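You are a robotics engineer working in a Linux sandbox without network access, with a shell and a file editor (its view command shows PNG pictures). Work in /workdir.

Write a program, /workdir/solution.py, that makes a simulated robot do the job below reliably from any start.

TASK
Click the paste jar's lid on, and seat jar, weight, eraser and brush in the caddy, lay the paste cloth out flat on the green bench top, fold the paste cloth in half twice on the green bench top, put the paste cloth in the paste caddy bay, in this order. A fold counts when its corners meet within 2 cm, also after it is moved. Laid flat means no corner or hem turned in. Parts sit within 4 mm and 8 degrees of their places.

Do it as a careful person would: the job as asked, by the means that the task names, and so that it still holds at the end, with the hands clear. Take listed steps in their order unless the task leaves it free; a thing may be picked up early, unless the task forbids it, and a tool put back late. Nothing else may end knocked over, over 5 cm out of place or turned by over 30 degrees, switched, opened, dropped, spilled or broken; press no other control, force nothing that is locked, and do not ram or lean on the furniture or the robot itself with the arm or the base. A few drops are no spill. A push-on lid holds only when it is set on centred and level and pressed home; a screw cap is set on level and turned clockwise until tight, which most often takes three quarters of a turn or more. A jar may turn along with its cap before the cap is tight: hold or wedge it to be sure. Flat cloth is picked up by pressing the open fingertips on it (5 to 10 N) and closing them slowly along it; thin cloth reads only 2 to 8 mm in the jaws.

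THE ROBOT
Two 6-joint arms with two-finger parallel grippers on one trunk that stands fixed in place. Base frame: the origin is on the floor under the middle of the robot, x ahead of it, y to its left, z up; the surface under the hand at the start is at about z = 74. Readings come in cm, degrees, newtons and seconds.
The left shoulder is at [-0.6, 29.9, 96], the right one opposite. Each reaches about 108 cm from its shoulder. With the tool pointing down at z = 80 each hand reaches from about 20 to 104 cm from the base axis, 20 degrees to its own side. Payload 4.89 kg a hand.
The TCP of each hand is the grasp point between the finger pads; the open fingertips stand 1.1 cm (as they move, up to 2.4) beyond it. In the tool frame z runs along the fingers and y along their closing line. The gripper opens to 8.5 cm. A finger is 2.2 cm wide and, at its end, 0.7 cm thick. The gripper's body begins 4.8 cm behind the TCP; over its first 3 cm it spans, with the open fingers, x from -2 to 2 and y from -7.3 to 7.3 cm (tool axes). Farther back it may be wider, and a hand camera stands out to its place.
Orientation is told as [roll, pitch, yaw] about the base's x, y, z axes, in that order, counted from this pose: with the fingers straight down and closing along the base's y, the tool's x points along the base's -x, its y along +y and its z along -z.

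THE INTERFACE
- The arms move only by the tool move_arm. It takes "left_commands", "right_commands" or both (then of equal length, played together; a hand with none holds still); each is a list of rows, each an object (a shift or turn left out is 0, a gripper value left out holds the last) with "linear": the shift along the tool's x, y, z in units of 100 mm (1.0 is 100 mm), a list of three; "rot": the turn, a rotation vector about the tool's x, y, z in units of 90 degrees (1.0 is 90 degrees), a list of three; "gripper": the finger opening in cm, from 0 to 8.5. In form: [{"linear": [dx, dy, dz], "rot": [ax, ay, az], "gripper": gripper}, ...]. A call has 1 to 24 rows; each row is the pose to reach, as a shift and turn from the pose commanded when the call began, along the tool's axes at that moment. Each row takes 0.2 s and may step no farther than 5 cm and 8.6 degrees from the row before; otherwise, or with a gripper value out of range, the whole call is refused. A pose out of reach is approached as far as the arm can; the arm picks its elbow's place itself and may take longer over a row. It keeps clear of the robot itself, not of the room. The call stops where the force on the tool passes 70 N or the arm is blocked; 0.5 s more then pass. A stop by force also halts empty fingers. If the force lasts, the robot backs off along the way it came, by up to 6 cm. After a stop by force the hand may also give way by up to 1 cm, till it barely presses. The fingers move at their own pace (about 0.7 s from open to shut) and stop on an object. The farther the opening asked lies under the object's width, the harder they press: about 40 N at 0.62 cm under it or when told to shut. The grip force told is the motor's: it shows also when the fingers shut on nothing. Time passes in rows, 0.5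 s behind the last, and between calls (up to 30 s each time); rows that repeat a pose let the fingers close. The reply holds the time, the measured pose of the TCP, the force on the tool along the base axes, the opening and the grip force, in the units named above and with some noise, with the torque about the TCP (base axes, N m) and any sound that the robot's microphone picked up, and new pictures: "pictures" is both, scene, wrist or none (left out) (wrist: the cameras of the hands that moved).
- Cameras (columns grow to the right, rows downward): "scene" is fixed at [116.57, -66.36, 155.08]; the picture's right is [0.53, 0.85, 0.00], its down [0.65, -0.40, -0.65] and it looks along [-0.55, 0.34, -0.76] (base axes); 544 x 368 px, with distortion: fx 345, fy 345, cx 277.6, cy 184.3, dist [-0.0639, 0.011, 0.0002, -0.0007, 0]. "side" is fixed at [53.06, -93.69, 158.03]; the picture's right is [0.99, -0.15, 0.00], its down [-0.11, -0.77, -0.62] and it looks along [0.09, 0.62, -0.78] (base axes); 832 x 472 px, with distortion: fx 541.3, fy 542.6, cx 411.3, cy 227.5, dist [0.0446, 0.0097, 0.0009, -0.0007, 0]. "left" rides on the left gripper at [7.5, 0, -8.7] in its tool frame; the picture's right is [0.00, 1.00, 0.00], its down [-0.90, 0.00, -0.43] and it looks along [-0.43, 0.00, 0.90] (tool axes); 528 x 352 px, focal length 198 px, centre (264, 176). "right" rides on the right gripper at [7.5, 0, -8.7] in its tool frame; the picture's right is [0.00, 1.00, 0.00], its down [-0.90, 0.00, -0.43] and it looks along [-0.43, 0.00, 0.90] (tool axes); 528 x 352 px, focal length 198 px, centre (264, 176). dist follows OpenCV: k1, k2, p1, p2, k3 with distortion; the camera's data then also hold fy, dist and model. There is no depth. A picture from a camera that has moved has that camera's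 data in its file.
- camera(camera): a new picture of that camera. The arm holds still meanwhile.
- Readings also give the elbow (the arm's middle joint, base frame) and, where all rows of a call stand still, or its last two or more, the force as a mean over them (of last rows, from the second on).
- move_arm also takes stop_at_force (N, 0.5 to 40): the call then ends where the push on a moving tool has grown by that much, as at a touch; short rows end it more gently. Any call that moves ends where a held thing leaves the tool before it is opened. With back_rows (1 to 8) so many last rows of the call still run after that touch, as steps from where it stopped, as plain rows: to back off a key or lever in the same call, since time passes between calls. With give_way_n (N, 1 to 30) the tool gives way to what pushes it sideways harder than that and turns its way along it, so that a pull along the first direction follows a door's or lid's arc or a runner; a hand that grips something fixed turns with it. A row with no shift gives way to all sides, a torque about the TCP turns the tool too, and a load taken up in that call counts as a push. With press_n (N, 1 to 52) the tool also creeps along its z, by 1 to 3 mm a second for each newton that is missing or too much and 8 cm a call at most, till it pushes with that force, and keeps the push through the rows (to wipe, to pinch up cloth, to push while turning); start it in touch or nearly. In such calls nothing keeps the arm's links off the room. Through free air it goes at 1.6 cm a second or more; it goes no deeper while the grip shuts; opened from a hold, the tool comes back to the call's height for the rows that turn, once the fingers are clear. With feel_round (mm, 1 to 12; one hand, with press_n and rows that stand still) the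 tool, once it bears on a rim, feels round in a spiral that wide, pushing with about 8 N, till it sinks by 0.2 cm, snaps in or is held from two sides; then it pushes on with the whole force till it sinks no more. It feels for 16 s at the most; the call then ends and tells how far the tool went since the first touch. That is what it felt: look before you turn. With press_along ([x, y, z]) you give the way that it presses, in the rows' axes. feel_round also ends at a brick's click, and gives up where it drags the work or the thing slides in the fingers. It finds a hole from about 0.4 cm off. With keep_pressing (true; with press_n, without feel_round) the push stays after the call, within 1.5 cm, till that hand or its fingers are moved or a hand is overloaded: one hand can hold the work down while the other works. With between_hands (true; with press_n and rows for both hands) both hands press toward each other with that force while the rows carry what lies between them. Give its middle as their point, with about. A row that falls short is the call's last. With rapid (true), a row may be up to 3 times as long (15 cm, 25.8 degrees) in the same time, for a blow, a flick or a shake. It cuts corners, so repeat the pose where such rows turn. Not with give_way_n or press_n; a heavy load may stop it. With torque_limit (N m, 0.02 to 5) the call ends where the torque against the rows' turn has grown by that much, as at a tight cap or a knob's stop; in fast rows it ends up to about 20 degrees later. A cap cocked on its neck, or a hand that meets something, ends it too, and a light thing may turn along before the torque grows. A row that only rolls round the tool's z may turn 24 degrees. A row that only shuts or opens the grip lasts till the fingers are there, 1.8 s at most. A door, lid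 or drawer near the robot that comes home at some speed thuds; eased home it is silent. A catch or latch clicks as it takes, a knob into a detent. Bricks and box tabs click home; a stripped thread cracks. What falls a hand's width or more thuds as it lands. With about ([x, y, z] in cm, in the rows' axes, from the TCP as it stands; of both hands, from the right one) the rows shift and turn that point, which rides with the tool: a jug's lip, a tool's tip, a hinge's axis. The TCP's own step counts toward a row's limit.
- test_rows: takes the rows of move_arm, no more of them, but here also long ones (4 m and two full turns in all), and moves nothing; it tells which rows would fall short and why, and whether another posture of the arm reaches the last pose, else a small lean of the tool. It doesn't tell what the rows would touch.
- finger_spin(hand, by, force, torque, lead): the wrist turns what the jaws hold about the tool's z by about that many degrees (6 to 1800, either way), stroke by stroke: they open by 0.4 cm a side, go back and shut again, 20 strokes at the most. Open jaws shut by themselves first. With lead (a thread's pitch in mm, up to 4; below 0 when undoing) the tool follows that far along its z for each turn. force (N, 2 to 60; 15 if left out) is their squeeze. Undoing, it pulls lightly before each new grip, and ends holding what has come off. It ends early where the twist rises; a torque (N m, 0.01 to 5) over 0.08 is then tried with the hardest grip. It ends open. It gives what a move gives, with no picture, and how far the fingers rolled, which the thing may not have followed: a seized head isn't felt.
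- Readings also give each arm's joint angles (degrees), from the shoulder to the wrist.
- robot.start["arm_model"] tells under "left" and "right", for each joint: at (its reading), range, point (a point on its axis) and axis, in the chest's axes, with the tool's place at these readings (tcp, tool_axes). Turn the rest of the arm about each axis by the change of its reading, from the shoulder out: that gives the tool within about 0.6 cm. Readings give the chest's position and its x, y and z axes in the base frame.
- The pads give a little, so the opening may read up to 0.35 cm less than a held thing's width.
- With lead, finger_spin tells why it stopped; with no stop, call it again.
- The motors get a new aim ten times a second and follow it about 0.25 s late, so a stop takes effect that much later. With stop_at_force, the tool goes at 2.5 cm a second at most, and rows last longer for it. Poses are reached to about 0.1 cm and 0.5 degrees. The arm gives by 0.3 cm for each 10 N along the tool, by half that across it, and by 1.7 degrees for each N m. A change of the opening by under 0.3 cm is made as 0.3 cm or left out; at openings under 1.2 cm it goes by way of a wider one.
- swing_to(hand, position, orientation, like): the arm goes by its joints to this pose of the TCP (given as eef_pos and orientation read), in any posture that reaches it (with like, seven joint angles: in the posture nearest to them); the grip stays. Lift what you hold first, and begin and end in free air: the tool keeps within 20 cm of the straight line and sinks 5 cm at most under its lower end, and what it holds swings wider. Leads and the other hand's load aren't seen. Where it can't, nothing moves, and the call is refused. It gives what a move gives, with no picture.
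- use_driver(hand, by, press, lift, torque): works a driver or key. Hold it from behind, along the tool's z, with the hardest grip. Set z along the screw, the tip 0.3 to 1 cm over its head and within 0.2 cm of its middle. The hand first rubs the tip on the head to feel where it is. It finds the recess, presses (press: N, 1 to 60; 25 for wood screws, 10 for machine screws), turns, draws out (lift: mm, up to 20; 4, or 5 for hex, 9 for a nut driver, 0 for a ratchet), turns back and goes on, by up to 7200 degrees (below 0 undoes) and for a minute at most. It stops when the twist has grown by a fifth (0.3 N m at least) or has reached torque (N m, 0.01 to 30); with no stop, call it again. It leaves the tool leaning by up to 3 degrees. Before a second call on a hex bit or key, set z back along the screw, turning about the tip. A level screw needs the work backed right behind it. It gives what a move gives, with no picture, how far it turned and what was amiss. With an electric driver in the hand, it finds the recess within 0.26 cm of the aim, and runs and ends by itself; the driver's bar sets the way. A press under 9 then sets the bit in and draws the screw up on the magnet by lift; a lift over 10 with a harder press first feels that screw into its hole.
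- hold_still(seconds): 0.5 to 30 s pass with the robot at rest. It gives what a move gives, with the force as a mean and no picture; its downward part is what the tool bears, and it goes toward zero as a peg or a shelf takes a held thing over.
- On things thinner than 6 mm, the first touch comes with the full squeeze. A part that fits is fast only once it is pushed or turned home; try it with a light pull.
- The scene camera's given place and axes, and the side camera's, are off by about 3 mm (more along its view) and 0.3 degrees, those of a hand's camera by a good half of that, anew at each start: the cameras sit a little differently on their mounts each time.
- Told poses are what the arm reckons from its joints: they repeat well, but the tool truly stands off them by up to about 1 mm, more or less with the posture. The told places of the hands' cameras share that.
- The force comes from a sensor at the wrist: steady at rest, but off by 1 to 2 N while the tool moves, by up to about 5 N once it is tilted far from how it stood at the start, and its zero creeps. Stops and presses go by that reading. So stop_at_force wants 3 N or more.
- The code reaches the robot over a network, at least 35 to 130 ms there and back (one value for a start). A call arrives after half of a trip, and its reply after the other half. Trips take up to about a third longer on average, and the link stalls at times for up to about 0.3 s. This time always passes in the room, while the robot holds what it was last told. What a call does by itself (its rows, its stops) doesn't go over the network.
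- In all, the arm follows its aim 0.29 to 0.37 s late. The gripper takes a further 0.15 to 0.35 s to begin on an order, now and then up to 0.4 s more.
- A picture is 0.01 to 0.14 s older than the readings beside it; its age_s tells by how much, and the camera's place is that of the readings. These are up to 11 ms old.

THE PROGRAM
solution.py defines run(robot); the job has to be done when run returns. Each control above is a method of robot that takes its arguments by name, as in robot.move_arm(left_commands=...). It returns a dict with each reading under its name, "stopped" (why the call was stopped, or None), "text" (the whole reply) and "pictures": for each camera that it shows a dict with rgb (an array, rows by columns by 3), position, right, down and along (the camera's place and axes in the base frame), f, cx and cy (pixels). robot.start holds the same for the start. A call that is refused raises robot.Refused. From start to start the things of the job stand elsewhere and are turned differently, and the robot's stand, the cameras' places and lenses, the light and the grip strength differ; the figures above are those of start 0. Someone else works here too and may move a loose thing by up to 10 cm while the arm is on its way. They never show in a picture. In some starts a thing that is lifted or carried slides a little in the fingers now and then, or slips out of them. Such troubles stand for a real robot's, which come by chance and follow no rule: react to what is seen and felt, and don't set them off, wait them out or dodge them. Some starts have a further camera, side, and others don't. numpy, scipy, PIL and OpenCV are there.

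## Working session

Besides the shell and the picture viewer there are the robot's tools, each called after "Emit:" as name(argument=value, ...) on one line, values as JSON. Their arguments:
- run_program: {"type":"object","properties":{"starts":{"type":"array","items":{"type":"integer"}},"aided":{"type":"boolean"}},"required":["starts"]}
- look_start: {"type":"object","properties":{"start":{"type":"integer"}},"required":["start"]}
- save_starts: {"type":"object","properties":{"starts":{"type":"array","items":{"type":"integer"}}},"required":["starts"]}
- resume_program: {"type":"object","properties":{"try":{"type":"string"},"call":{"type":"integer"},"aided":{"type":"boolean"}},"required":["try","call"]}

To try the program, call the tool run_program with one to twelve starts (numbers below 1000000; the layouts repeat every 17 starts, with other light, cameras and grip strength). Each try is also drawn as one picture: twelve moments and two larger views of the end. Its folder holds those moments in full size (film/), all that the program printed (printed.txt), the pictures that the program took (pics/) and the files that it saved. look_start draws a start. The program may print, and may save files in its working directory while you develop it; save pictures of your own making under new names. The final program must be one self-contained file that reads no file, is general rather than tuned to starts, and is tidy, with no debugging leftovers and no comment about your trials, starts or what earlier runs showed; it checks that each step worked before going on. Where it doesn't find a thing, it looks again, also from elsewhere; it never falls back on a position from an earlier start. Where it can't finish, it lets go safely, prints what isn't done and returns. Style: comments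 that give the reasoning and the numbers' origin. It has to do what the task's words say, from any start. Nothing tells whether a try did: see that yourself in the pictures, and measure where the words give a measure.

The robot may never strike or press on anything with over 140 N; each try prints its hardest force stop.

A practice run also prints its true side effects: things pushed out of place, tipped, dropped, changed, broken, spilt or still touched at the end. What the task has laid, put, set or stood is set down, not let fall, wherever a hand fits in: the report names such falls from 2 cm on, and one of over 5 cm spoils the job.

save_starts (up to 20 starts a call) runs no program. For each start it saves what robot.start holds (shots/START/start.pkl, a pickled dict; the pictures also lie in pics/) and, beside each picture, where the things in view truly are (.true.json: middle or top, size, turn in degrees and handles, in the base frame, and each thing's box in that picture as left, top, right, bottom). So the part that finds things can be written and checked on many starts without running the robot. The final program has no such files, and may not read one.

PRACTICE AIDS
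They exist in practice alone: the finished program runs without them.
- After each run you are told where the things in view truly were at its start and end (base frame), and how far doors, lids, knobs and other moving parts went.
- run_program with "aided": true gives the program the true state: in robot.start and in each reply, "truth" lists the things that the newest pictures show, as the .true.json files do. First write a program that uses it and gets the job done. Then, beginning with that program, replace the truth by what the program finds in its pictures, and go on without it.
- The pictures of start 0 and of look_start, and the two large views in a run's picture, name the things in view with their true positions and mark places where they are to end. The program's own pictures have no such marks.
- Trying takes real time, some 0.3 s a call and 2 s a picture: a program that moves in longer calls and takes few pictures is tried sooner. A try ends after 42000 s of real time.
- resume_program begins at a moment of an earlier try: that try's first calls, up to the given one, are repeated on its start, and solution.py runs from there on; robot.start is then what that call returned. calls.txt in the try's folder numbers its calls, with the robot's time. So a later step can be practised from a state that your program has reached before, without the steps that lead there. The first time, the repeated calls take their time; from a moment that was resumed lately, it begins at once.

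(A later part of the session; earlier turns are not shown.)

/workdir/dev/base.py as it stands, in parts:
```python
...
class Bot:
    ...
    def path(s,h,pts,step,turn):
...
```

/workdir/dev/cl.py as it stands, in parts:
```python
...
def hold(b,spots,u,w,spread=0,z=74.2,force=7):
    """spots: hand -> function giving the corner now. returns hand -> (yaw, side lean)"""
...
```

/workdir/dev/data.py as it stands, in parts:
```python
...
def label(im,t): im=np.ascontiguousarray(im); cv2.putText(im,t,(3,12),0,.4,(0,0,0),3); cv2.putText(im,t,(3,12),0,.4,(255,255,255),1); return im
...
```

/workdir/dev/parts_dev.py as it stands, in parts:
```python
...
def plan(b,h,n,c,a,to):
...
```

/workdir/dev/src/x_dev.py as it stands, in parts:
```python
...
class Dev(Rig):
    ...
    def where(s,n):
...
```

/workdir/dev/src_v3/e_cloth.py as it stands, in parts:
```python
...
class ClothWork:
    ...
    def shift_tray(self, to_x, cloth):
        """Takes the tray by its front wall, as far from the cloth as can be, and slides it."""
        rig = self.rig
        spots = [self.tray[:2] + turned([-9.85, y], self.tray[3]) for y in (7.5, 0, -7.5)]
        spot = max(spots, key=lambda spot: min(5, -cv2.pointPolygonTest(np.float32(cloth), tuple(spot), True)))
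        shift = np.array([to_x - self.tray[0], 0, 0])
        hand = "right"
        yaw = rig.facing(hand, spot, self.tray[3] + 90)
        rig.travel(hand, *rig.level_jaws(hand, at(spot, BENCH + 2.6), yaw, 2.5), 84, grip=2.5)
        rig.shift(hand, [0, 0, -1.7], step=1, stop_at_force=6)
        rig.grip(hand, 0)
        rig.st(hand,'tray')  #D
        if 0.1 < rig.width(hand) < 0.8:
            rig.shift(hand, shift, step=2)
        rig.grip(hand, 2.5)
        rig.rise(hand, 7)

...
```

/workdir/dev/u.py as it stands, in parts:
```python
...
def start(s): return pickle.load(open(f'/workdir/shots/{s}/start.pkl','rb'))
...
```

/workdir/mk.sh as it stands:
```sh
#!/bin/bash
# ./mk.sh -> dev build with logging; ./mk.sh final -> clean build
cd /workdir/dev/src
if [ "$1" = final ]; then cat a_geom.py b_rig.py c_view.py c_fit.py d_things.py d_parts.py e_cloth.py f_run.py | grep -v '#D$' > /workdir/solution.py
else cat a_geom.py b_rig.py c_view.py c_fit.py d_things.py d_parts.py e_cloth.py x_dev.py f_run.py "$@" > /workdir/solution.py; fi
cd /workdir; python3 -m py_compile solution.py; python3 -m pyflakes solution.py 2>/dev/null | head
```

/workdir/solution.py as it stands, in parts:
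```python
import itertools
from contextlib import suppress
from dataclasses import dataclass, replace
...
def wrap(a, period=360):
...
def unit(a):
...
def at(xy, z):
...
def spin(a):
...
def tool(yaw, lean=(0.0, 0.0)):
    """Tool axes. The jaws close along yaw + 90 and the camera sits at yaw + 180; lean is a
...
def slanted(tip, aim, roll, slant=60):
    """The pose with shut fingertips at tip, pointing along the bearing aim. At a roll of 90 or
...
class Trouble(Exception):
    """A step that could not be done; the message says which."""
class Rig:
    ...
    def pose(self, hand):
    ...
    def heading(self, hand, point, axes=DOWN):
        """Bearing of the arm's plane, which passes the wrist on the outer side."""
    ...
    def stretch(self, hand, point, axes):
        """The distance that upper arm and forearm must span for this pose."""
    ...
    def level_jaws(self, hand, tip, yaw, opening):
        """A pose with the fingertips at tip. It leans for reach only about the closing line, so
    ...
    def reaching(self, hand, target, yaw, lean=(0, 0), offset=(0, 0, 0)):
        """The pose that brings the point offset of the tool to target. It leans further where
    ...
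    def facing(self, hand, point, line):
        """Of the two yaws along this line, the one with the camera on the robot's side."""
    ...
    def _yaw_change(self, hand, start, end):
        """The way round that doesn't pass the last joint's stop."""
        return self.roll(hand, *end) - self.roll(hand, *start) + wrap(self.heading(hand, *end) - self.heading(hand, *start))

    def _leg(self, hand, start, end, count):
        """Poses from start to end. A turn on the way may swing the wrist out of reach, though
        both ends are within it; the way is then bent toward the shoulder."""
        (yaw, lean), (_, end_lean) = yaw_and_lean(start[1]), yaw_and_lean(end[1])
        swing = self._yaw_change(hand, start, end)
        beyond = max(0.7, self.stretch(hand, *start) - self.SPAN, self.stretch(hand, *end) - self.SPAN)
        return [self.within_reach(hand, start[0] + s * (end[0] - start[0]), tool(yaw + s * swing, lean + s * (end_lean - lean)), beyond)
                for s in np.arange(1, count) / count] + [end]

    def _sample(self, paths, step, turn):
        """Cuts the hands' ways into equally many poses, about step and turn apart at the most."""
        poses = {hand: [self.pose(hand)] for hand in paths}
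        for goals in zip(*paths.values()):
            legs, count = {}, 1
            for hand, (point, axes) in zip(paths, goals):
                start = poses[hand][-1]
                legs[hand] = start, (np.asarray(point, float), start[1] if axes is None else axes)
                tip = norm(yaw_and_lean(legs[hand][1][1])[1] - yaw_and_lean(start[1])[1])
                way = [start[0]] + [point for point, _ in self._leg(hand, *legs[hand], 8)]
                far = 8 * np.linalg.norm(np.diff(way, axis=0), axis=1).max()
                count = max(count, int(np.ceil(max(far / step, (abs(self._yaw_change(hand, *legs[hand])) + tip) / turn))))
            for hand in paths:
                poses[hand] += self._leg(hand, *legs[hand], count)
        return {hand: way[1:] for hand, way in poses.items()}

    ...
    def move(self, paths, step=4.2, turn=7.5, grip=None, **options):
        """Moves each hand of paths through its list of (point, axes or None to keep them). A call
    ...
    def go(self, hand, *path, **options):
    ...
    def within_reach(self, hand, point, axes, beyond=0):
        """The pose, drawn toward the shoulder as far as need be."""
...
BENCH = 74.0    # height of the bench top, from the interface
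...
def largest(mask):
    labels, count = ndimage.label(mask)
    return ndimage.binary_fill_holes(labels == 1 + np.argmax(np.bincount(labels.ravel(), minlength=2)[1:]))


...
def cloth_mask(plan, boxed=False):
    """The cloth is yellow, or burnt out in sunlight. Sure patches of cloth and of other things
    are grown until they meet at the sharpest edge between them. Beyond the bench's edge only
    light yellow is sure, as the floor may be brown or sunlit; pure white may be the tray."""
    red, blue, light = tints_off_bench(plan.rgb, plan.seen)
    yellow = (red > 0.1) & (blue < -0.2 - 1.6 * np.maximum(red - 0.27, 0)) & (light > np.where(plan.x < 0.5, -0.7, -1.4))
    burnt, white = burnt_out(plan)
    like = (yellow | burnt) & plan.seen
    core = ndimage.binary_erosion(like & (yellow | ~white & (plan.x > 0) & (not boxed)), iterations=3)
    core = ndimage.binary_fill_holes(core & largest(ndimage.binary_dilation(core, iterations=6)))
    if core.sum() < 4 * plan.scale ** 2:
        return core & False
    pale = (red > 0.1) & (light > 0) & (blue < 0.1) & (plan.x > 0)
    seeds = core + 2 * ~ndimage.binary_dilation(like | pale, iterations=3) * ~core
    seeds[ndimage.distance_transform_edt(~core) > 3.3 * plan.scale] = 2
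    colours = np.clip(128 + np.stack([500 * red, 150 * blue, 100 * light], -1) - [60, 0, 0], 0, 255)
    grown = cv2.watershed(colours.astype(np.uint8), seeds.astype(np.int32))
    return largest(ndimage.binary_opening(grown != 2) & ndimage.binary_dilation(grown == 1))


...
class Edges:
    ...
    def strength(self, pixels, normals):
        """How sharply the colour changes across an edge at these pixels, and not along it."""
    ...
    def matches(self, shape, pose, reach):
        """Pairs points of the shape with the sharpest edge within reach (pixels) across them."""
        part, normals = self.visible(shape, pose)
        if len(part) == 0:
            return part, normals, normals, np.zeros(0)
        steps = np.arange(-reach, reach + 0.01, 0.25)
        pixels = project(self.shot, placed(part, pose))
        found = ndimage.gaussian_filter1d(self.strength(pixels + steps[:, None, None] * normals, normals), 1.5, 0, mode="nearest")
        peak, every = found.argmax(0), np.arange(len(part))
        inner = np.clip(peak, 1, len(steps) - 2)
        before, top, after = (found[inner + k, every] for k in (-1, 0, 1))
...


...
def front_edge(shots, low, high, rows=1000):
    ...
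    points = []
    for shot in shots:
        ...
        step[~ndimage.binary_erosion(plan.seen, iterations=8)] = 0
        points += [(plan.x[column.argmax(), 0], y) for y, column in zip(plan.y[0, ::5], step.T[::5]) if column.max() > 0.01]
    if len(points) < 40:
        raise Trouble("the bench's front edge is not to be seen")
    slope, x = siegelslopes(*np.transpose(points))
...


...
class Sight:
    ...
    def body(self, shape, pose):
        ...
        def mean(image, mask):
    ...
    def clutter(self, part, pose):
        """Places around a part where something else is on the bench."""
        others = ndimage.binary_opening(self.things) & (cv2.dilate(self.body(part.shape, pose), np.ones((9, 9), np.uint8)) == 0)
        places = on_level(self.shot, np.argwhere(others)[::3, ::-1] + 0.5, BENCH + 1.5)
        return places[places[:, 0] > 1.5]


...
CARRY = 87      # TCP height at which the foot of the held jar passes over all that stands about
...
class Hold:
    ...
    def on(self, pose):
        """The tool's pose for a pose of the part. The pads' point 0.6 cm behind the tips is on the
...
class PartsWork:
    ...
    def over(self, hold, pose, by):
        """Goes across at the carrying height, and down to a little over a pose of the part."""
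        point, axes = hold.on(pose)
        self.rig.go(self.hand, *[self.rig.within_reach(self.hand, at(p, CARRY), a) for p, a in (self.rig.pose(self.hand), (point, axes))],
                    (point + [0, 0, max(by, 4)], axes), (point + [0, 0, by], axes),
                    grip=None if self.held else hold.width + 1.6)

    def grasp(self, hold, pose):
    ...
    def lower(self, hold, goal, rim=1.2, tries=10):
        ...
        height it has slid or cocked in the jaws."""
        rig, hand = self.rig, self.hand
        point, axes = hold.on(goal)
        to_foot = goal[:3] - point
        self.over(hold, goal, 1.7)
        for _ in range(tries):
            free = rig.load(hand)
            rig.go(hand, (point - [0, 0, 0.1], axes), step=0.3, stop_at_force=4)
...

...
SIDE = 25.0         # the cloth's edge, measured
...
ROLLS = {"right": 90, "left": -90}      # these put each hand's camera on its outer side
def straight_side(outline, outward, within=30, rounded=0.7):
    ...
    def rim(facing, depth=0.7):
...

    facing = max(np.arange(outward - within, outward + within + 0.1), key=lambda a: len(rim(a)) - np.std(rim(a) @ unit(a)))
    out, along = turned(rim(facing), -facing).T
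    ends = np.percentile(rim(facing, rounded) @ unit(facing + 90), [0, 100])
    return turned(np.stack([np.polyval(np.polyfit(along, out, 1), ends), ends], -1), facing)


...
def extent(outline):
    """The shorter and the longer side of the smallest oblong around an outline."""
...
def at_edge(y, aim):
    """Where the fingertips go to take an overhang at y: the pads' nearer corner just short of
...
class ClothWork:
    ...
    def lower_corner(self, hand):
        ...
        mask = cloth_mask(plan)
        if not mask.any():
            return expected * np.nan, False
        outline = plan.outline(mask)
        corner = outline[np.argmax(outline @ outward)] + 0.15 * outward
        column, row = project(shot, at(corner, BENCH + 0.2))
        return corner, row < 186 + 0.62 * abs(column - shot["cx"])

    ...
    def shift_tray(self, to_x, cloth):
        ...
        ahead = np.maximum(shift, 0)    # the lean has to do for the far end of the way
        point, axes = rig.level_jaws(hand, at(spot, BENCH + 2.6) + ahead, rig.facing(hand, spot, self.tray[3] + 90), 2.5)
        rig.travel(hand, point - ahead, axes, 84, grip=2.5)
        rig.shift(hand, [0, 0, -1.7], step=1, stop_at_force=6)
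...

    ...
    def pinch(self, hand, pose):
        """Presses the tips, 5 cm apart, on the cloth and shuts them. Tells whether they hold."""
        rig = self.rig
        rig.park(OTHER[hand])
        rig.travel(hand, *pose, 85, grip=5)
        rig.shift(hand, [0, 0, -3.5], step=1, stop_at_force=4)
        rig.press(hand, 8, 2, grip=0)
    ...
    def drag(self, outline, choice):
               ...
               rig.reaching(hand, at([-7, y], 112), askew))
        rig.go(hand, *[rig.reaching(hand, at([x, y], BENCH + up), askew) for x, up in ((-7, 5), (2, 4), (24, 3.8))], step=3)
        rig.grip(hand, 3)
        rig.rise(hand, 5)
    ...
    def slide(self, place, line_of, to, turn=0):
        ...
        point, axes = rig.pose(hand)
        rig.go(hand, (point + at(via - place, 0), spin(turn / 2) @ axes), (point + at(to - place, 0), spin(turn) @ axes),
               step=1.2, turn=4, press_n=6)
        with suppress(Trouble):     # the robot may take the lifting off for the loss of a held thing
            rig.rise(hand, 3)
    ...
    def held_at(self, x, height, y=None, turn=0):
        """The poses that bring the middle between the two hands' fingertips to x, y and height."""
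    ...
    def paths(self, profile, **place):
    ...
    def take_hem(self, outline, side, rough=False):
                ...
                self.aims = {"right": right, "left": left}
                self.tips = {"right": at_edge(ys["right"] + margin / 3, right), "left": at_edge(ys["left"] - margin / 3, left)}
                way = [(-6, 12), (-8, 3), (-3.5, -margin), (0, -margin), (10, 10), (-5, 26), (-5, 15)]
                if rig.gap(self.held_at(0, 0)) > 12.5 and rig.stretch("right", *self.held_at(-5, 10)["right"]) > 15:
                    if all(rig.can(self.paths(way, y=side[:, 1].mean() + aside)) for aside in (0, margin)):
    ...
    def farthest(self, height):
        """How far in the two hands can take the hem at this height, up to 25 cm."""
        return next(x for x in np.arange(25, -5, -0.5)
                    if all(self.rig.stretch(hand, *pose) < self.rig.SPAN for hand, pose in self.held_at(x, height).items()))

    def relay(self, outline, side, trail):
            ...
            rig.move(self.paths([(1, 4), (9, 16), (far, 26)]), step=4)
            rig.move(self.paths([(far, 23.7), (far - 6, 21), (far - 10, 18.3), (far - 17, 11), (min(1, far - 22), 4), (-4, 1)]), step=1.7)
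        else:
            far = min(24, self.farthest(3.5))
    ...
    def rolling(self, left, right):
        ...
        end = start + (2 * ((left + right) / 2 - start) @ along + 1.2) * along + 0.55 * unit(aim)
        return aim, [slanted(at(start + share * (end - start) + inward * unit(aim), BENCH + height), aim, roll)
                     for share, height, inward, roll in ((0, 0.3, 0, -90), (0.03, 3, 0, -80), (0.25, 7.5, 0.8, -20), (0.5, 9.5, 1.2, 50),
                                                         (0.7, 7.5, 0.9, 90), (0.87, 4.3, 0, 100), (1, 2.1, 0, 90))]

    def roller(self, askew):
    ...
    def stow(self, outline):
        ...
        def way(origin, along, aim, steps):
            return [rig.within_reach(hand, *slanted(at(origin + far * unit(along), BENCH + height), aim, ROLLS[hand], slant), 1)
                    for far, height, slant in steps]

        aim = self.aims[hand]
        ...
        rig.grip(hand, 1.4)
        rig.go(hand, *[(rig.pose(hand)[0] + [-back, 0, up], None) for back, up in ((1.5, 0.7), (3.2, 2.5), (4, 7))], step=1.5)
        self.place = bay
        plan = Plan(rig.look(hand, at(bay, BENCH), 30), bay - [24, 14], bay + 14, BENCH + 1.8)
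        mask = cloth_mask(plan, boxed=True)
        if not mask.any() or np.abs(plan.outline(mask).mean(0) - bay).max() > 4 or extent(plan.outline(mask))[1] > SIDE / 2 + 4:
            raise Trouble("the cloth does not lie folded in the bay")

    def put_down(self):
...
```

```bash
cd /workdir && cp -r dev/src dev/src_v9 && python3 - <<'E'
import sys; sys.path.insert(0,'dev'); from ed import *
sub('a_geom',[("import itertools\n",'''"""Closes the paste jar, seats jar, weight, eraser and brush in the caddy, then lays the paste cloth
out, folds it twice and puts it in the caddy's bay.

Everything is found in pictures. The fixed cameras give the caddy and the bench's front edge, which
set the working frame; the hands' cameras measure each thing from close by, before and after it is
handled. Lengths are in cm, angles in degrees and forces in N."""

import itertools
''')])
sub('b_rig',[
("""        return self.roll(hand, *end) - self.roll(hand, *start) + wrap(self.heading(hand, *end) - self.heading(hand, *start))
""","""        swing = wrap(self.heading(hand, *end) - self.heading(hand, *start))
        return self.roll(hand, *end) - self.roll(hand, *start) + swing
"""),
("""        return [self.within_reach(hand, start[0] + s * (end[0] - start[0]), tool(yaw + s * swing, lean + s * (end_lean - lean)), beyond)
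""","""        return [self.within_reach(hand, start[0] + s * (end[0] - start[0]),
                                  tool(yaw + s * swing, lean + s * (end_lean - lean)), beyond)
"""),
("""                count = max(count, int(np.ceil(max(far / step, (abs(self._yaw_change(hand, *legs[hand])) + tip) / turn))))
""","""                swing = abs(self._yaw_change(hand, *legs[hand]))
                count = max(count, int(np.ceil(max(far / step, (swing + tip) / turn))))
"""),
])
sub('c_view',[
("""    yellow = (red > 0.1) & (blue < -0.2 - 1.6 * np.maximum(red - 0.27, 0)) & (light > np.where(plan.x < 0.5, -0.7, -1.4))
""","""    yellow = (red > 0.1) & (blue < -0.2 - 1.6 * np.maximum(red - 0.27, 0))
    yellow &= light > np.where(plan.x < 0.5, -0.7, -1.4)
"""),
("labels, count = ndimage.label(mask)","labels, _ = ndimage.label(mask)"),
])
sub('c_fit',[
("""        found = ndimage.gaussian_filter1d(self.strength(pixels + steps[:, None, None] * normals, normals), 1.5, 0, mode="nearest")
""","""        found = self.strength(pixels + steps[:, None, None] * normals, normals)
        found = ndimage.gaussian_filter1d(found, 1.5, 0, mode="nearest")
""")])
sub('d_things',[
("""        points += [(plan.x[column.argmax(), 0], y) for y, column in zip(plan.y[0, ::5], step.T[::5]) if column.max() > 0.01]
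""","""        points += [(plan.x[column.argmax(), 0], y) for y, column in zip(plan.y[0, ::5], step.T[::5])
                   if column.max() > 0.01]
"""),
("""        others = ndimage.binary_opening(self.things) & (cv2.dilate(self.body(part.shape, pose), np.ones((9, 9), np.uint8)) == 0)
""","""        own = cv2.dilate(self.body(part.shape, pose), np.ones((9, 9), np.uint8))
        others = ndimage.binary_opening(self.things) & (own == 0)
""")])
sub('d_parts',[
("""        point, axes = hold.on(pose)
        self.rig.go(self.hand, *[self.rig.within_reach(self.hand, at(p, CARRY), a) for p, a in (self.rig.pose(self.hand), (point, axes))],
                    (point + [0, 0, max(by, 4)], axes), (point + [0, 0, by], axes),
                    grip=None if self.held else hold.width + 1.6)
""","""        rig, hand = self.rig, self.hand
        point, axes = hold.on(pose)
        across = [rig.within_reach(hand, at(p, CARRY), a) for p, a in (rig.pose(hand), (point, axes))]
        rig.go(hand, *across, (point + [0, 0, max(by, 4)], axes), (point + [0, 0, by], axes),
               grip=None if self.held else hold.width + 1.6)
""")])
sub('e_cloth',[
("""    facing = max(np.arange(outward - within, outward + within + 0.1), key=lambda a: len(rim(a)) - np.std(rim(a) @ unit(a)))
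""","""    facing = max(np.arange(outward - within, outward + within + 0.1),
                 key=lambda a: len(rim(a)) - np.std(rim(a) @ unit(a)))
"""),
("""        point, axes = rig.level_jaws(hand, at(spot, BENCH + 2.6) + ahead, rig.facing(hand, spot, self.tray[3] + 90), 2.5)
""","""        yaw = rig.facing(hand, spot, self.tray[3] + 90)
        point, axes = rig.level_jaws(hand, at(spot, BENCH + 2.6) + ahead, yaw, 2.5)
"""),
("""        rig.go(hand, *[rig.reaching(hand, at([x, y], BENCH + up), askew) for x, up in ((-7, 5), (2, 4), (24, 3.8))], step=3)
""","""        over_edge = (-7, 5), (2, 4), (24, 3.8)
        rig.go(hand, *[rig.reaching(hand, at([x, y], BENCH + up), askew) for x, up in over_edge], step=3)
"""),
("""        rig.go(hand, (point + at(via - place, 0), spin(turn / 2) @ axes), (point + at(to - place, 0), spin(turn) @ axes),
               step=1.2, turn=4, press_n=6)
""","""        rig.go(hand, (point + at(via - place, 0), spin(turn / 2) @ axes),
               (point + at(to - place, 0), spin(turn) @ axes), step=1.2, turn=4, press_n=6)
"""),
("""                self.tips = {"right": at_edge(ys["right"] + margin / 3, right), "left": at_edge(ys["left"] - margin / 3, left)}
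""","""                self.tips = {"right": at_edge(ys["right"] + margin / 3, right),
                             "left": at_edge(ys["left"] - margin / 3, left)}
"""),
("""        return next(x for x in np.arange(25, -5, -0.5)
                    if all(self.rig.stretch(hand, *pose) < self.rig.SPAN for hand, pose in self.held_at(x, height).items()))
""","""        rig = self.rig
        return max(x for x in np.arange(25, -5, -0.5)
                   if all(rig.stretch(hand, *pose) < rig.SPAN for hand, pose in self.held_at(x, height).items()))
"""),
("""            rig.move(self.paths([(far, 23.7), (far - 6, 21), (far - 10, 18.3), (far - 17, 11), (min(1, far - 22), 4), (-4, 1)]), step=1.7)
""","""            ramp = (far, 23.7), (far - 6, 21), (far - 10, 18.3), (far - 17, 11), (min(1, far - 22), 4), (-4, 1)
            rig.move(self.paths(ramp), step=1.7)
"""),
("""        return aim, [slanted(at(start + share * (end - start) + inward * unit(aim), BENCH + height), aim, roll)
                     for share, height, inward, roll in ((0, 0.3, 0, -90), (0.03, 3, 0, -80), (0.25, 7.5, 0.8, -20), (0.5, 9.5, 1.2, 50),
                                                         (0.7, 7.5, 0.9, 90), (0.87, 4.3, 0, 100), (1, 2.1, 0, 90))]
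""","""        arc = ((0, 0.3, 0, -90), (0.03, 3, 0, -80), (0.25, 7.5, 0.8, -20), (0.5, 9.5, 1.2, 50),
               (0.7, 7.5, 0.9, 90), (0.87, 4.3, 0, 100), (1, 2.1, 0, 90))
        return aim, [slanted(at(start + share * (end - start) + inward * unit(aim), BENCH + height), aim, roll)
                     for share, height, inward, roll in arc]
"""),
("""            return [rig.within_reach(hand, *slanted(at(origin + far * unit(along), BENCH + height), aim, ROLLS[hand], slant), 1)
                    for far, height, slant in steps]
""","""            poses = [slanted(at(origin + far * unit(along), BENCH + height), aim, ROLLS[hand], slant)
                     for far, height, slant in steps]
            return [rig.within_reach(hand, *pose, 1) for pose in poses]
"""),
("""        rig.go(hand, *[(rig.pose(hand)[0] + [-back, 0, up], None) for back, up in ((1.5, 0.7), (3.2, 2.5), (4, 7))], step=1.5)
""","""        out = (1.5, 0.7), (3.2, 2.5), (4, 7)
        rig.go(hand, *[(rig.pose(hand)[0] + [-back, 0, up], None) for back, up in out], step=1.5)
"""),
("""        if not mask.any() or np.abs(plan.outline(mask).mean(0) - bay).max() > 4 or extent(plan.outline(mask))[1] > SIDE / 2 + 4:
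            raise Trouble("the cloth does not lie folded in the bay")
""","""        if not mask.any():
            raise Trouble("the cloth is not in the bay")
        outline = plan.outline(mask)
        if np.abs(outline.mean(0) - bay).max() > 4 or extent(outline)[1] > SIDE / 2 + 4:
            raise Trouble("the cloth does not lie folded in the bay")
"""),
])
E
./mk.sh && timeout 550 python3 dev/dry.py 0 10 2>&1 | cut -c1-120; ./mk.sh final; python3 dev/lint.py;  awk 'length>120' solution.py | wc -l; cp -r dev/src dev/src_v10
```

```text
0 [-84.  -0.] [-25. -60.] time 440 calls 312 pics 66
   | bite [('r', -35, [0.0, 0.0, 0.0], 0.36), ('l', -35, [0.0, 0.0, 0.0], 0.36)] | comb 20.0 | bite [('r', -35, [0.0, 0.
   out right short -14.8 [-4.0, -45.0, 87.0] 
   out left gap -7.7 [-6.0, -44.0, 86.0] ('w3', 'upper')
10 [-52.  -9.] [-52. -93.] time 435 calls 380 pics 66
   | bite [('r', 0, [0.0, 0.0, 0.0], 0.36), ('l', 0.0, [0.0, 0.0, 0.0], 0.36)] | comb 24 | bite [('r', 0, [0.0, 0.0, 0.0
unused is_blue {'light'}
attrs? set()
0
```

Emit:
run_program(starts=[468,469,470,471,472,473,474,475,476,477,478,479])

```text
start 468: the program ran to its end; ended at 151 s after 148 calls; force stops 0; side effects: none; picture: runs/038_start468/film.png
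truly, at the start (base frame, cm): paste jar middle [76.3, -28.4, 76.4], turned -100.0 degrees; brass weight middle [72.1, -13.9, 76.1], turned -80.0 degrees; eraser middle [61.6, -41.5, 75.4], turned -149.0 degrees; paste brush middle [68.0, -26.6, 74.6], turned -38.0 degrees; jar lid middle [50.8, -42.9, 74.6], turned -5.0 degrees; paste cloth middle [69.2, -62.0, 76.1], its own corners [[69.8, -54.3, 74.5], [58.3, -63.8, 74.5], [63.3, -65.2, 78.3], [76.5, -64.0, 74.1]], 35% lying open; green bench top top [62.9, -75.7, 74.0], turned -135.0 degrees; paste caddy bay top [92.0, -35.3, 74.8], turned -135.0 degrees; letter k block middle [54.8, -72.1, 76.0], turned -135.0 degrees; drip tray middle [66.2, -58.6, 74.9], turned -139.0 degrees; letter m block middle [51.4, -75.4, 76.0], turned -135.0 degrees
truly, at the end (base frame, cm): paste jar middle [76.3, -28.4, 76.4], turned -100.0 degrees; brass weight middle [72.1, -13.9, 76.1], turned -80.0 degrees; eraser middle [61.6, -41.5, 75.4], turned -149.0 degrees; paste brush middle [68.0, -26.6, 74.6], turned -38.0 degrees; jar lid middle [50.8, -42.9, 74.6], turned -5.0 degrees; paste cloth middle [69.2, -62.0, 76.1], its own corners [[69.8, -54.3, 74.5], [58.3, -63.8, 74.5], [63.3, -65.2, 78.3], [76.5, -64.0, 74.1]], 35% lying open; green bench top top [62.9, -75.7, 74.0], turned -135.0 degrees; paste caddy bay top [92.0, -35.3, 74.8], turned -135.0 degrees; type spacer middle [48.0, -78.8, 75.8], turned -135.0 degrees; letter m block middle [51.4, -75.4, 76.0], turned -135.0 degrees; letter e block middle [51.4, -82.2, 76.0], turned -135.0 degrees; letter k block middle [54.8, -72.1, 76.0], turned -135.0 degrees; type chase middle [38.3, -91.1, 75.5], turned -135.0 degrees; letter r block middle [54.8, -78.8, 76.0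], turned -135.0 degrees; type board middle [54.8, -78.8, 74.6], turned -135.0 degrees; letter o block middle [58.2, -75.4, 76.0], turned -135.0 degrees
truly, parts that move: second right window handle turns from 0 (shut) to 90 (open) degrees: 0 at the start, 0 to 0 on the way, 0 at the end
Stopped: the jar was not found. Not done: click the lid on; seat the jar; seat the weight; seat the eraser; seat the brush; lay the cloth out, fold it twice and put it in the bay.

start 469: the program ran to its end; ended at 533 s after 325 calls; force stops 0; side effects: none; picture: runs/038_start469/film.png
truly, at the start (base frame, cm): paste jar middle [66.9, 55.5, 76.4], turned 16.0 degrees; brass weight middle [72.8, 30.0, 76.1], turned -96.0 degrees; eraser middle [63.0, 14.8, 75.4], turned -52.0 degrees; paste brush middle [62.8, 39.8, 74.6], turned -15.0 degrees; jar lid middle [70.3, 42.2, 74.6], turned -100.0 degrees; paste cloth middle [92.5, 15.0, 76.0], its own corners [[86.8, 21.4, 74.5], [85.4, 6.1, 74.5], [92.4, 7.1, 76.4], [100.4, 20.2, 74.1]], 37% lying open; green bench top top [98.0, 1.0, 74.0], turned -90.0 degrees; paste caddy bay top [90.0, 50.1, 74.8], turned -90.0 degrees; second right window handle middle [63.6, 77.8, 117.7], turned to 0.0 degrees (shut 0.0, open 90.0)
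truly, at the end (base frame, cm): paste jar middle [96.8, 36.1, 77.2], turned -18.0 degrees; brass weight middle [82.9, 36.2, 76.9], turned -100.0 degrees; eraser middle [89.7, 36.1, 76.2], turned -90.0 degrees; paste brush middle [90.1, 31.0, 76.8], turned -89.0 degrees; jar lid middle [96.8, 36.1, 79.5], turned -136.0 degrees; paste cloth middle [89.7, 49.4, 75.7], its own corners [[84.1, 55.1, 75.3], [84.6, 55.9, 76.2], [84.3, 55.8, 75.4], [83.8, 55.5, 75.5]], 24% lying open; green bench top top [98.0, 1.0, 74.0], turned -90.0 degrees; paste caddy bay top [90.0, 50.1, 74.8], turned -90.0 degrees
truly, parts that move: second right window handle turns from 0 (shut) to 90 (open) degrees: 0 at the start, 0 to 0 on the way, 0 at the end

start 470: the program ran to its end; ended at 496 s after 296 calls; force stops 0; side effects: none; picture: runs/038_start470/film.png
truly, at the start (base frame, cm): paste jar middle [78.1, 46.5, 76.4], turned 8.0 degrees; brass weight middle [77.4, 13.6, 76.1], turned -84.0 degrees; eraser middle [78.0, 54.3, 75.4], turned 62.0 degrees; paste brush middle [72.6, 29.0, 74.6], turned 178.0 degrees; jar lid middle [79.2, 28.6, 74.6], turned -168.0 degrees; paste cloth middle [97.9, 9.7, 75.9], its own corners [[92.8, 16.7, 74.5], [91.2, 1.0, 74.5], [97.6, 1.7, 77.3], [104.6, 14.0, 74.1]], 37% lying open; green bench top top [103.0, -4.0, 74.0], turned -90.0 degrees; paste caddy bay top [95.0, 45.1, 74.8], turned -90.0 degrees; second right window handle middle [68.6, 72.8, 117.7], turned to 0.0 degrees (shut 0.0, open 90.0)
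truly, at the end (base frame, cm): paste jar middle [101.5, 31.0, 77.2], turned -44.0 degrees; brass weight middle [86.8, 30.8, 77.0], turned -75.0 degrees; eraser middle [94.5, 31.2, 76.2], turned 90.0 degrees; paste brush middle [94.7, 26.1, 76.8], turned -91.0 degrees; jar lid middle [101.5, 31.0, 79.5], turned 143.0 degrees; paste cloth middle [94.6, 44.8, 75.9], its own corners [[88.8, 50.4, 74.9], [89.6, 51.0, 75.3], [89.8, 51.1, 75.2], [88.6, 51.0, 75.1]], 24% lying open; green bench top top [103.0, -4.0, 74.0], turned -90.0 degrees; paste caddy bay top [94.9, 45.1, 74.8], turned -91.0 degrees
truly, parts that move: second right window handle turns from 0 (shut) to 90 (open) degrees: 0 at the start, 0 to 0 on the way, 0 at the end

start 471: the program ran to its end; ended at 522 s after 346 calls; force stops 0; side effects: none; picture: runs/038_start471/film.png
truly, at the start (base frame, cm): paste jar middle [51.1, -40.9, 76.4], turned -26.0 degrees; brass weight middle [60.2, -32.2, 76.1], turned 35.0 degrees; eraser middle [62.9, -41.2, 75.4], turned 179.0 degrees; paste brush middle [78.3, -19.6, 74.6], turned -8.0 degrees; jar lid middle [72.9, -31.5, 74.6], turned 154.0 degrees; paste cloth middle [65.8, -65.5, 75.9], its own corners [[66.1, -57.5, 74.5], [54.5, -67.2, 74.5], [59.7, -70.9, 76.0], [72.8, -68.0, 75.5]], 38% lying open; green bench top top [59.4, -79.2, 74.0], turned -135.0 degrees; paste caddy bay top [88.5, -38.8, 74.8], turned -135.0 degrees; drip tray middle [62.6, -63.9, 74.9], turned -133.0 degrees; letter k block middle [51.3, -75.6, 76.0], turned -135.0 degrees; letter m block middle [47.9, -79.0, 76.0], turned -135.0 degrees; second right window handle middle [89.4, -0.5, 117.7], turned to 0.0 degrees (shut 0.0, open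 90.0); letter o block middle [54.7, -79.0, 76.0], turned -135.0 degrees; type spacer middle [44.5, -82.4, 75.8], turned -135.0 degrees; letter r block middle [51.3, -82.4, 76.0], turned -135.0 degrees; type board middle [51.3, -82.4, 74.6], turned -135.0 degrees
truly, at the end (base frame, cm): paste jar middle [83.5, -53.5, 77.2], turned -19.0 degrees; brass weight middle [73.6, -43.6, 76.9], turned 34.0 degrees; eraser middle [78.4, -48.5, 76.2], turned -136.0 degrees; paste brush middle [75.0, -52.3, 76.8], turned -136.0 degrees; jar lid middle [83.5, -53.5, 79.5], turned 177.0 degrees; paste cloth middle [88.1, -38.8, 75.6], its own corners [[87.8, -30.6, 75.1], [88.0, -30.3, 74.9], [88.3, -31.1, 75.4], [89.0, -30.9, 75.3]], 25% lying open; green bench top top [59.4, -79.2, 74.0], turned -135.0 degrees; paste caddy bay top [88.5, -38.8, 74.8], turned -135.0 degrees; type spacer middle [44.5, -82.4, 75.8], turned -135.0 degrees; letter m block middle [47.9, -79.0, 76.0], turned -135.0 degrees; letter e block middle [47.9, -85.8, 76.0], turned -135.0 degrees; letter k block middle [51.3, -75.6, 76.0], turned -135.0 degrees; type chase middle [34.7, -94.7, 75.5], turned -135.0 degrees; letter r block middle [51.3, -82.4, 76.0], turned -135.0 degrees; type board middle [51.3, -82.4, 74.6], turned -135.0 degrees; letter o block middle [54.7, -79.0, 76.0], turned -135.0 degrees
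truly, parts that move: second right window handle turns from 0 (shut) to 90 (open) degrees: 0 at the start, 0 to 0 on the way, 0 at the end

start 472: the program ran to its end; ended at 577 s after 351 calls; force stops 0; side effects: none; picture: runs/038_start472/film.png
truly, at the start (base frame, cm): paste jar middle [80.0, -23.2, 76.4], turned 95.0 degrees; brass weight middle [85.5, -15.2, 76.1], turned 151.0 degrees; eraser middle [62.9, -43.8, 75.4], turned 127.0 degrees; paste brush middle [63.9, -27.1, 74.6], turned -82.0 degrees; jar lid middle [53.7, -48.5, 74.6], turned 41.0 degrees; paste cloth middle [73.3, -58.7, 75.9], its own corners [[73.5, -51.1, 74.5], [61.7, -60.0, 74.5], [67.6, -64.3, 76.8], [81.4, -61.6, 74.5]], 39% lying open; green bench top top [66.5, -72.1, 74.0], turned -135.0 degrees; paste caddy bay top [95.5, -31.7, 74.8], turned -135.0 degrees; letter m block middle [54.9, -71.9, 76.0], turned -135.0 degrees; type spacer middle [51.5, -75.3, 75.8], turned -135.0 degrees; letter k block middle [58.3, -68.5, 76.0], turned -135.0 degrees; letter r block middle [58.3, -75.3, 76.0], turned -135.0 degrees; letter e block middle [54.9, -78.7, 76.0], turned -135.0 degrees; letter o block middle [61.7, -71.9, 76.0], turned -135.0 degrees; type board middle [58.3, -75.3, 74.6], turned -135.0 degrees; letter t block middle [58.3, -82.1, 76.0], turned -135.0 degrees
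truly, at the end (base frame, cm): paste jar middle [90.5, -46.4, 77.2], turned 92.0 degrees; brass weight middle [80.7, -36.5, 76.9], turned 140.0 degrees; eraser middle [85.5, -41.4, 76.2], turned -135.0 degrees; paste brush middle [82.2, -45.2, 76.8], turned -135.0 degrees; jar lid middle [90.5, -46.4, 79.6], turned 84.0 degrees; paste cloth middle [95.3, -31.9, 75.6], its own corners [[95.3, -23.6, 75.2], [95.3, -23.6, 75.0], [95.0, -23.9, 74.9], [95.6, -23.6, 75.4]], 26% lying open; green bench top top [66.5, -72.1, 74.0], turned -135.0 degrees; paste caddy bay top [95.5, -31.7, 74.8], turned -135.0 degrees; type spacer middle [51.5, -75.3, 75.8], turned -135.0 degrees; letter m block middle [54.9, -71.9, 76.0], turned -135.0 degrees; letter e block middle [54.9, -78.7, 76.0], turned -135.0 degrees; type chase middle [41.8, -87.6, 75.5], turned -135.0 degrees; letter k block middle [58.3, -68.5, 76.0], turned -135.0 degrees; letter r block middle [58.3, -75.3, 76.0], turned -135.0 degrees; type board middle [58.3, -75.3, 74.6], turned -135.0 degrees; letter o block middle [61.7, -71.9, 76.0], turned -135.0 degrees
truly, parts that move: second right window handle turns from 0 (shut) to 90 (open) degrees: 0 at the start, 0 to 0 on the way, 0 at the end

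start 473: the program ran to its end; ended at 682 s after 476 calls; force stops 0; side effects: none; picture: runs/038_start473/film.png
truly, at the start (base frame, cm): paste jar middle [58.2, -46.9, 76.4], turned -7.0 degrees; brass weight middle [62.4, -30.0, 76.1], turned 18.0 degrees; eraser middle [66.0, -37.4, 75.4], turned -73.0 degrees; paste brush middle [81.1, -20.5, 74.6], turned 120.0 degrees; jar lid middle [71.3, -19.4, 74.6], turned 39.0 degrees; paste cloth middle [64.8, -65.1, 76.0], its own corners [[61.7, -59.6, 74.5], [53.5, -66.4, 74.5], [59.9, -73.1, 74.5], [73.9, -66.6, 74.5]], 39% lying open; green bench top top [59.4, -79.2, 74.0], turned -135.0 degrees; paste caddy bay top [88.5, -38.8, 74.8], turned -135.0 degrees; letter k block middle [51.3, -75.6, 76.0], turned -135.0 degrees; letter m block middle [47.9, -79.0, 76.0], turned -135.0 degrees
truly, at the end (base frame, cm): paste jar middle [83.5, -53.5, 77.2], turned -1.0 degrees; brass weight middle [73.5, -43.5, 76.9], turned 16.0 degrees; eraser middle [78.4, -48.4, 76.2], turned -135.0 degrees; paste brush middle [75.0, -52.3, 76.8], turned -135.0 degrees; jar lid middle [83.5, -53.5, 79.5], turned 43.0 degrees; paste cloth middle [88.0, -39.0, 75.6], its own corners [[88.2, -30.3, 74.9], [89.0, -31.1, 75.6], [89.5, -30.9, 75.2], [88.1, -30.4, 75.1]], 26% lying open; green bench top top [59.4, -79.2, 74.0], turned -135.0 degrees; paste caddy bay top [88.5, -38.8, 74.8], turned -135.0 degrees; type spacer middle [44.5, -82.4, 75.8], turned -135.0 degrees; letter m block middle [47.9, -79.0, 76.0], turned -135.0 degrees; letter e block middle [47.9, -85.8, 76.0], turned -135.0 degrees; letter k block middle [51.3, -75.6, 76.0], turned -135.0 degrees; type chase middle [34.7,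 -94.7, 75.5], turned -135.0 degrees; letter r block middle [51.3, -82.4, 76.0], turned -135.0 degrees; type board middle [51.3, -82.4, 74.6], turned -135.0 degrees; letter o block middle [54.7, -79.0, 76.0], turned -135.0 degrees
truly, parts that move: second right window handle turns from 0 (shut) to 90 (open) degrees: 0 at the start, 0 to 0 on the way, 0 at the end

start 474: the program ran to its end; ended at 564 s after 325 calls; force stops 0; side effects: none; picture: runs/038_start474/film.png
truly, at the start (base frame, cm): paste jar middle [66.3, 44.8, 76.4], turned -174.0 degrees; brass weight middle [78.0, 15.2, 76.1], turned -62.0 degrees; eraser middle [71.7, -2.8, 75.4], turned 136.0 degrees; paste brush middle [61.9, 27.6, 74.6], turned -2.0 degrees; jar lid middle [69.9, 22.4, 74.6], turned 123.0 degrees; paste cloth middle [91.8, 5.2, 75.8], its own corners [[84.5, 9.8, 74.8], [80.9, -1.9, 74.1], [96.3, -4.4, 75.3], [100.3, 7.9, 74.5]], 46% lying open; green bench top top [98.0, -9.0, 74.0], turned -90.0 degrees; paste caddy bay top [90.0, 40.1, 74.8], turned -90.0 degrees; second right window handle middle [63.6, 67.8, 117.7], turned to 0.0 degrees (shut 0.0, open 90.0); letter k block middle [89.7, -12.2, 76.0], turned -90.0 degrees
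truly, at the end (base frame, cm): paste jar middle [96.8, 26.1, 77.2], turned 162.0 degrees; brass weight middle [82.8, 26.1, 76.9], turned -89.0 degrees; eraser middle [89.7, 26.1, 76.2], turned 90.0 degrees; paste brush middle [90.0, 21.0, 76.8], turned -90.0 degrees; jar lid middle [96.8, 26.1, 79.5], turned 101.0 degrees; paste cloth middle [89.2, 39.3, 75.4], its own corners [[84.0, 46.2, 75.0], [83.8, 46.1, 74.9], [84.6, 46.3, 75.3], [85.0, 46.5, 75.3]], 26% lying open; green bench top top [98.0, -9.0, 74.0], turned -90.0 degrees; paste caddy bay top [90.0, 40.1, 74.8], turned -90.0 degrees; second right window handle middle [63.6, 67.8, 117.7], turned to 0.0 degrees (shut 0.0, open 90.0)
truly, parts that move: second right window handle turns from 0 (shut) to 90 (open) degrees: 0 at the start, 0 to 0 on the way, 0 at the end

start 475: the program ran to its end; ended at 527 s after 366 calls; force stops 0; side effects: none; picture: runs/038_start475/film.png
truly, at the start (base frame, cm): paste jar middle [90.1, -8.5, 76.4], turned -155.0 degrees; brass weight middle [58.4, -33.6, 76.1], turned -109.0 degrees; eraser middle [82.1, -23.3, 75.4], turned -100.0 degrees; paste brush middle [52.9, -46.3, 74.6], turned -68.0 degrees; jar lid middle [66.1, -27.9, 74.6], turned -102.0 degrees; paste cloth middle [73.7, -58.9, 75.8], its own corners [[73.4, -51.1, 74.5], [61.7, -60.1, 74.5], [75.1, -71.2, 77.0], [81.1, -61.4, 74.1]], 44% lying open; green bench top top [66.5, -72.1, 74.0], turned -135.0 degrees; paste caddy bay top [95.5, -31.7, 74.8], turned -135.0 degrees; letter k block middle [58.3, -68.5, 76.0], turned -135.0 degrees; drip tray middle [68.9, -55.4, 74.9], turned -133.0 degrees; letter m block middle [54.9, -71.9, 76.0], turned -135.0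 degrees; type spacer middle [51.5, -75.3, 75.8], turned -135.0 degrees; letter o block middle [61.7, -71.9, 76.0], turned -135.0 degrees; letter r block middle [58.3, -75.3, 76.0], turned -135.0 degrees; type board middle [58.3, -75.3, 74.6], turned -135.0 degrees; letter e block middle [54.9, -78.7, 76.0], turned -135.0 degrees
truly, at the end (base frame, cm): paste jar middle [90.5, -46.4, 77.2], turned -172.0 degrees; brass weight middle [80.7, -36.5, 76.9], turned -88.0 degrees; eraser middle [85.4, -41.4, 76.2], turned -136.0 degrees; paste brush middle [82.2, -45.3, 76.8], turned -135.0 degrees; jar lid middle [90.5, -46.4, 79.5], turned -98.0 degrees; paste cloth middle [95.0, -32.0, 75.4], its own corners [[95.8, -23.4, 75.1], [95.9, -23.4, 74.9], [95.6, -23.9, 75.4], [96.2, -23.8, 75.2]], 26% lying open; green bench top top [66.5, -72.1, 74.0], turned -135.0 degrees; paste caddy bay top [95.5, -31.7, 74.8], turned -135.0 degrees; type spacer middle [51.5, -75.3, 75.8], turned -135.0 degrees; letter m block middle [54.9, -71.9, 76.0], turned -135.0 degrees; letter e block middle [54.9, -78.7, 76.0], turned -135.0 degrees; letter k block middle [58.3, -68.5, 76.0], turned -135.0 degrees; type chase middle [41.8, -87.6, 75.5], turned -135.0 degrees; letter r block middle [58.3, -75.3, 76.0], turned -135.0 degrees; type board middle [58.3, -75.3, 74.6], turned -135.0 degrees; letter o block middle [61.7, -71.9, 76.0], turned -135.0 degrees
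truly, parts that move: second right window handle turns from 0 (shut) to 90 (open) degrees: 0 at the start, 0 to 0 on the way, 0 at the end

start 476: the program ran to its end; ended at 510 s after 305 calls; force stops 0; side effects: none; picture: runs/038_start476/film.png
truly, at the start (base frame, cm): paste jar middle [76.4, -13.6, 76.4], turned 132.0 degrees; brass weight middle [75.6, -24.3, 76.1], turned -46.0 degrees; eraser middle [51.8, -52.8, 75.4], turned -99.0 degrees; paste brush middle [63.8, -26.1, 74.6], turned 152.0 degrees; jar lid middle [72.1, -30.5, 74.6], turned 140.0 degrees; paste cloth middle [65.7, -66.0, 75.9], its own corners [[66.5, -56.8, 74.5], [54.5, -67.3, 74.5], [59.5, -71.2, 76.0], [73.5, -69.7, 74.1]], 38% lying open; green bench top top [59.4, -79.2, 74.0], turned -135.0 degrees; paste caddy bay top [88.5, -38.8, 74.8], turned -135.0 degrees; letter k block middle [51.3, -75.6, 76.0], turned -135.0 degrees; letter m block middle [47.9, -79.0, 76.0], turned -135.0 degrees; drip tray middle [62.7, -63.1, 74.9], turned -133.0 degrees; letter o block middle [54.7, -79.0, 76.0], turned -135.0 degrees; type spacer middle [44.5, -82.4, 75.8], turned -135.0 degrees; letter r block middle [51.3, -82.4, 76.0], turned -135.0 degrees; second right window handle middle [89.4, -0.5, 117.7], turned to 0.0 degrees (shut 0.0, open 90.0); type board middle [51.3, -82.4, 74.6], turned -135.0 degrees
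truly, at the end (base frame, cm): paste jar middle [83.5, -53.5, 77.2], turned 109.0 degrees; brass weight middle [73.6, -43.6, 76.9], turned -48.0 degrees; eraser middle [78.3, -48.5, 76.2], turned -135.0 degrees; paste brush middle [75.0, -52.3, 76.8], turned -135.0 degrees; jar lid middle [83.5, -53.5, 79.5], turned 125.0 degrees; paste cloth middle [87.7, -39.1, 75.2], its own corners [[88.1, -30.8, 75.1], [88.4, -30.3, 74.9], [88.0, -30.8, 75.6], [88.6, -30.7, 75.2]], 26% lying open; green bench top top [59.4, -79.2, 74.0], turned -135.0 degrees; paste caddy bay top [88.5, -38.8, 74.8], turned -135.0 degrees; type spacer middle [44.5, -82.4, 75.8], turned -135.0 degrees; letter m block middle [47.9, -79.0, 76.0], turned -135.0 degrees; letter e block middle [47.9, -85.8, 76.0], turned -135.0 degrees; letter k block middle [51.3, -75.6, 76.0], turned -135.0 degrees; type chase middle [34.7, -94.7, 75.5], turned -135.0 degrees; letter r block middle [51.3, -82.4, 76.0], turned -135.0 degrees; type board middle [51.3, -82.4, 74.6], turned -135.0 degrees; letter o block middle [54.7, -79.0, 76.0], turned -135.0 degrees
truly, parts that move: second right window handle turns from 0 (shut) to 90 (open) degrees: 0 at the start, 0 to 0 on the way, 0 at the end

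start 477: the program ran to its end; ended at 501 s after 306 calls; force stops 0; side effects: none; picture: runs/038_start477/film.png
truly, at the start (base frame, cm): paste jar middle [73.3, 22.2, 76.4], turned -110.0 degrees; brass weight middle [73.2, 1.2, 76.1], turned 59.0 degrees; eraser middle [66.6, 31.8, 75.4], turned 1.0 degrees; paste brush middle [72.5, 45.3, 74.6], turned 152.0 degrees; jar lid middle [69.0, 12.6, 74.6], turned -31.0 degrees; paste cloth middle [92.9, 4.8, 76.0], its own corners [[87.1, 11.6, 74.5], [86.0, -3.9, 74.5], [94.3, -4.8, 76.6], [101.4, 8.6, 74.1]], 38% lying open; green bench top top [98.0, -9.0, 74.0], turned -90.0 degrees; paste caddy bay top [90.0, 40.1, 74.8], turned -90.0 degrees; second right window handle middle [63.6, 67.8, 117.7], turned to 0.0 degrees (shut 0.0, open 90.0); paste caddy middle [90.0, 35.0, 75.7], turned -90.0 degrees
truly, at the end (base frame, cm): paste jar middle [96.7, 26.2, 77.2], turned -120.0 degrees; brass weight middle [82.9, 26.2, 76.9], turned 62.0 degrees; eraser middle [89.8, 26.2, 76.2], turned -90.0 degrees; paste brush middle [90.1, 21.0, 76.8], turned -90.0 degrees; jar lid middle [96.7, 26.2, 79.5], turned -42.0 degrees; paste cloth middle [89.7, 39.6, 75.7], its own corners [[84.3, 45.7, 74.9], [84.7, 46.0, 75.4], [84.7, 46.4, 75.2], [84.1, 45.9, 75.1]], 24% lying open; green bench top top [98.0, -9.0, 74.0], turned -90.0 degrees; paste caddy bay top [90.0, 40.1, 74.8], turned -90.0 degrees; second right window handle middle [63.6, 67.8, 117.7], turned to 0.0 degrees (shut 0.0, open 90.0)
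truly, parts that move: second right window handle turns from 0 (shut) to 90 (open) degrees: 0 at the start, 0 to 0 on the way, 0 at the end

start 478: the program ran to its end; ended at 658 s after 375 calls; force stops 0; side effects: none; picture: runs/038_start478/film.png
truly, at the start (base frame, cm): paste jar middle [70.4, 33.2, 76.4], turned 74.0 degrees; brass weight middle [73.6, 20.4, 76.1], turned -116.0 degrees; eraser middle [73.8, 8.6, 75.4], turned -140.0 degrees; paste brush middle [61.3, 33.9, 74.6], turned 166.0 degrees; jar lid middle [64.5, 14.3, 74.6], turned -54.0 degrees; paste cloth middle [93.3, 5.0, 76.0], its own corners [[87.9, 10.7, 74.5], [85.6, -3.8, 74.5], [96.3, -4.8, 76.4], [101.0, 9.2, 75.8]], 42% lying open; green bench top top [98.0, -9.0, 74.0], turned -90.0 degrees; paste caddy bay top [90.0, 40.1, 74.8], turned -90.0 degrees; second right window handle middle [63.6, 67.8, 117.7], turned to 0.0 degrees (shut 0.0, open 90.0); paste caddy middle [90.0, 35.0, 75.7], turned -90.0 degrees; letter k block middle [89.7, -12.2, 76.0], turned -90.0 degrees
truly, at the end (base frame, cm): paste jar middle [96.9, 26.2, 77.2], turned 63.0 degrees; brass weight middle [83.0, 26.2, 76.9], turned -129.0 degrees; eraser middle [89.7, 26.3, 76.2], turned -90.0 degrees; paste brush middle [90.2, 21.1, 76.8], turned -90.0 degrees; jar lid middle [96.9, 26.2, 79.5], turned -59.0 degrees; paste cloth middle [89.1, 39.4, 75.5], its own corners [[84.3, 45.5, 75.5], [84.9, 46.0, 75.2], [83.4, 46.2, 75.0], [83.2, 46.0, 74.9]], 26% lying open; green bench top top [98.0, -9.0, 74.0], turned -90.0 degrees; paste caddy bay top [90.0, 40.1, 74.8], turned -90.0 degrees; second right window handle middle [63.6, 67.8, 117.7], turned to 0.0 degrees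 (shut 0.0, open 90.0)
truly, parts that move: second right window handle turns from 0 (shut) to 90 (open) degrees: 0 at the start, 0 to 0 on the way, 0 at the end

start 479: the program ran to its end; ended at 619 s after 363 calls; force stops 0; side effects: none; picture: runs/038_start479/film.png
truly, at the start (base frame, cm): paste jar middle [69.4, 43.6, 76.4], turned 100.0 degrees; brass weight middle [69.9, -3.1, 76.1], turned 171.0 degrees; eraser middle [72.0, 3.1, 75.4], turned 69.0 degrees; paste brush middle [65.0, 25.6, 74.6], turned 170.0 degrees; jar lid middle [71.8, 15.3, 74.6], turned 179.0 degrees; paste cloth middle [93.0, 5.3, 76.0], its own corners [[87.6, 11.1, 74.5], [85.9, -3.8, 74.5], [92.6, -2.6, 76.9], [100.4, 8.8, 74.4]], 38% lying open; green bench top top [98.0, -9.0, 74.0], turned -90.0 degrees; paste caddy bay top [90.0, 40.1, 74.8], turned -90.0 degrees; second right window handle middle [63.6, 67.8, 117.7], turned to 0.0 degrees (shut 0.0, open 90.0); letter k block middle [89.7, -12.2, 76.0], turned -90.0 degrees; letter m block middle [89.7, -17.0, 76.0], turned -90.0 degrees; type spacer middle [89.7, -21.8, 75.8], turned -90.0 degrees
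truly, at the end (base frame, cm): paste jar middle [96.8, 26.2, 77.2], turned 75.0 degrees; brass weight middle [83.0, 26.2, 76.9], turned -126.0 degrees; eraser middle [89.7, 26.1, 76.2], turned 90.0 degrees; paste brush middle [90.0, 21.0, 76.8], turned -90.0 degrees; jar lid middle [96.8, 26.2, 79.5], turned 170.0 degrees; paste cloth middle [90.1, 39.4, 75.4], its own corners [[84.3, 45.6, 75.1], [84.6, 45.5, 75.0], [84.3, 45.3, 74.9], [84.4, 45.7, 75.3]], 26% lying open; green bench top top [98.0, -9.0, 74.0], turned -90.0 degrees; paste caddy bay top [90.0, 40.1, 74.8], turned -90.0 degrees; second right window handle middle [63.6, 67.8, 117.7], turned to 0.0 degrees (shut 0.0, open 90.0)
truly, parts that move: second right window handle turns from 0 (shut) to 90 (open) degrees: 0 at the start, 0 to 0 on the way, 0 at the end
```

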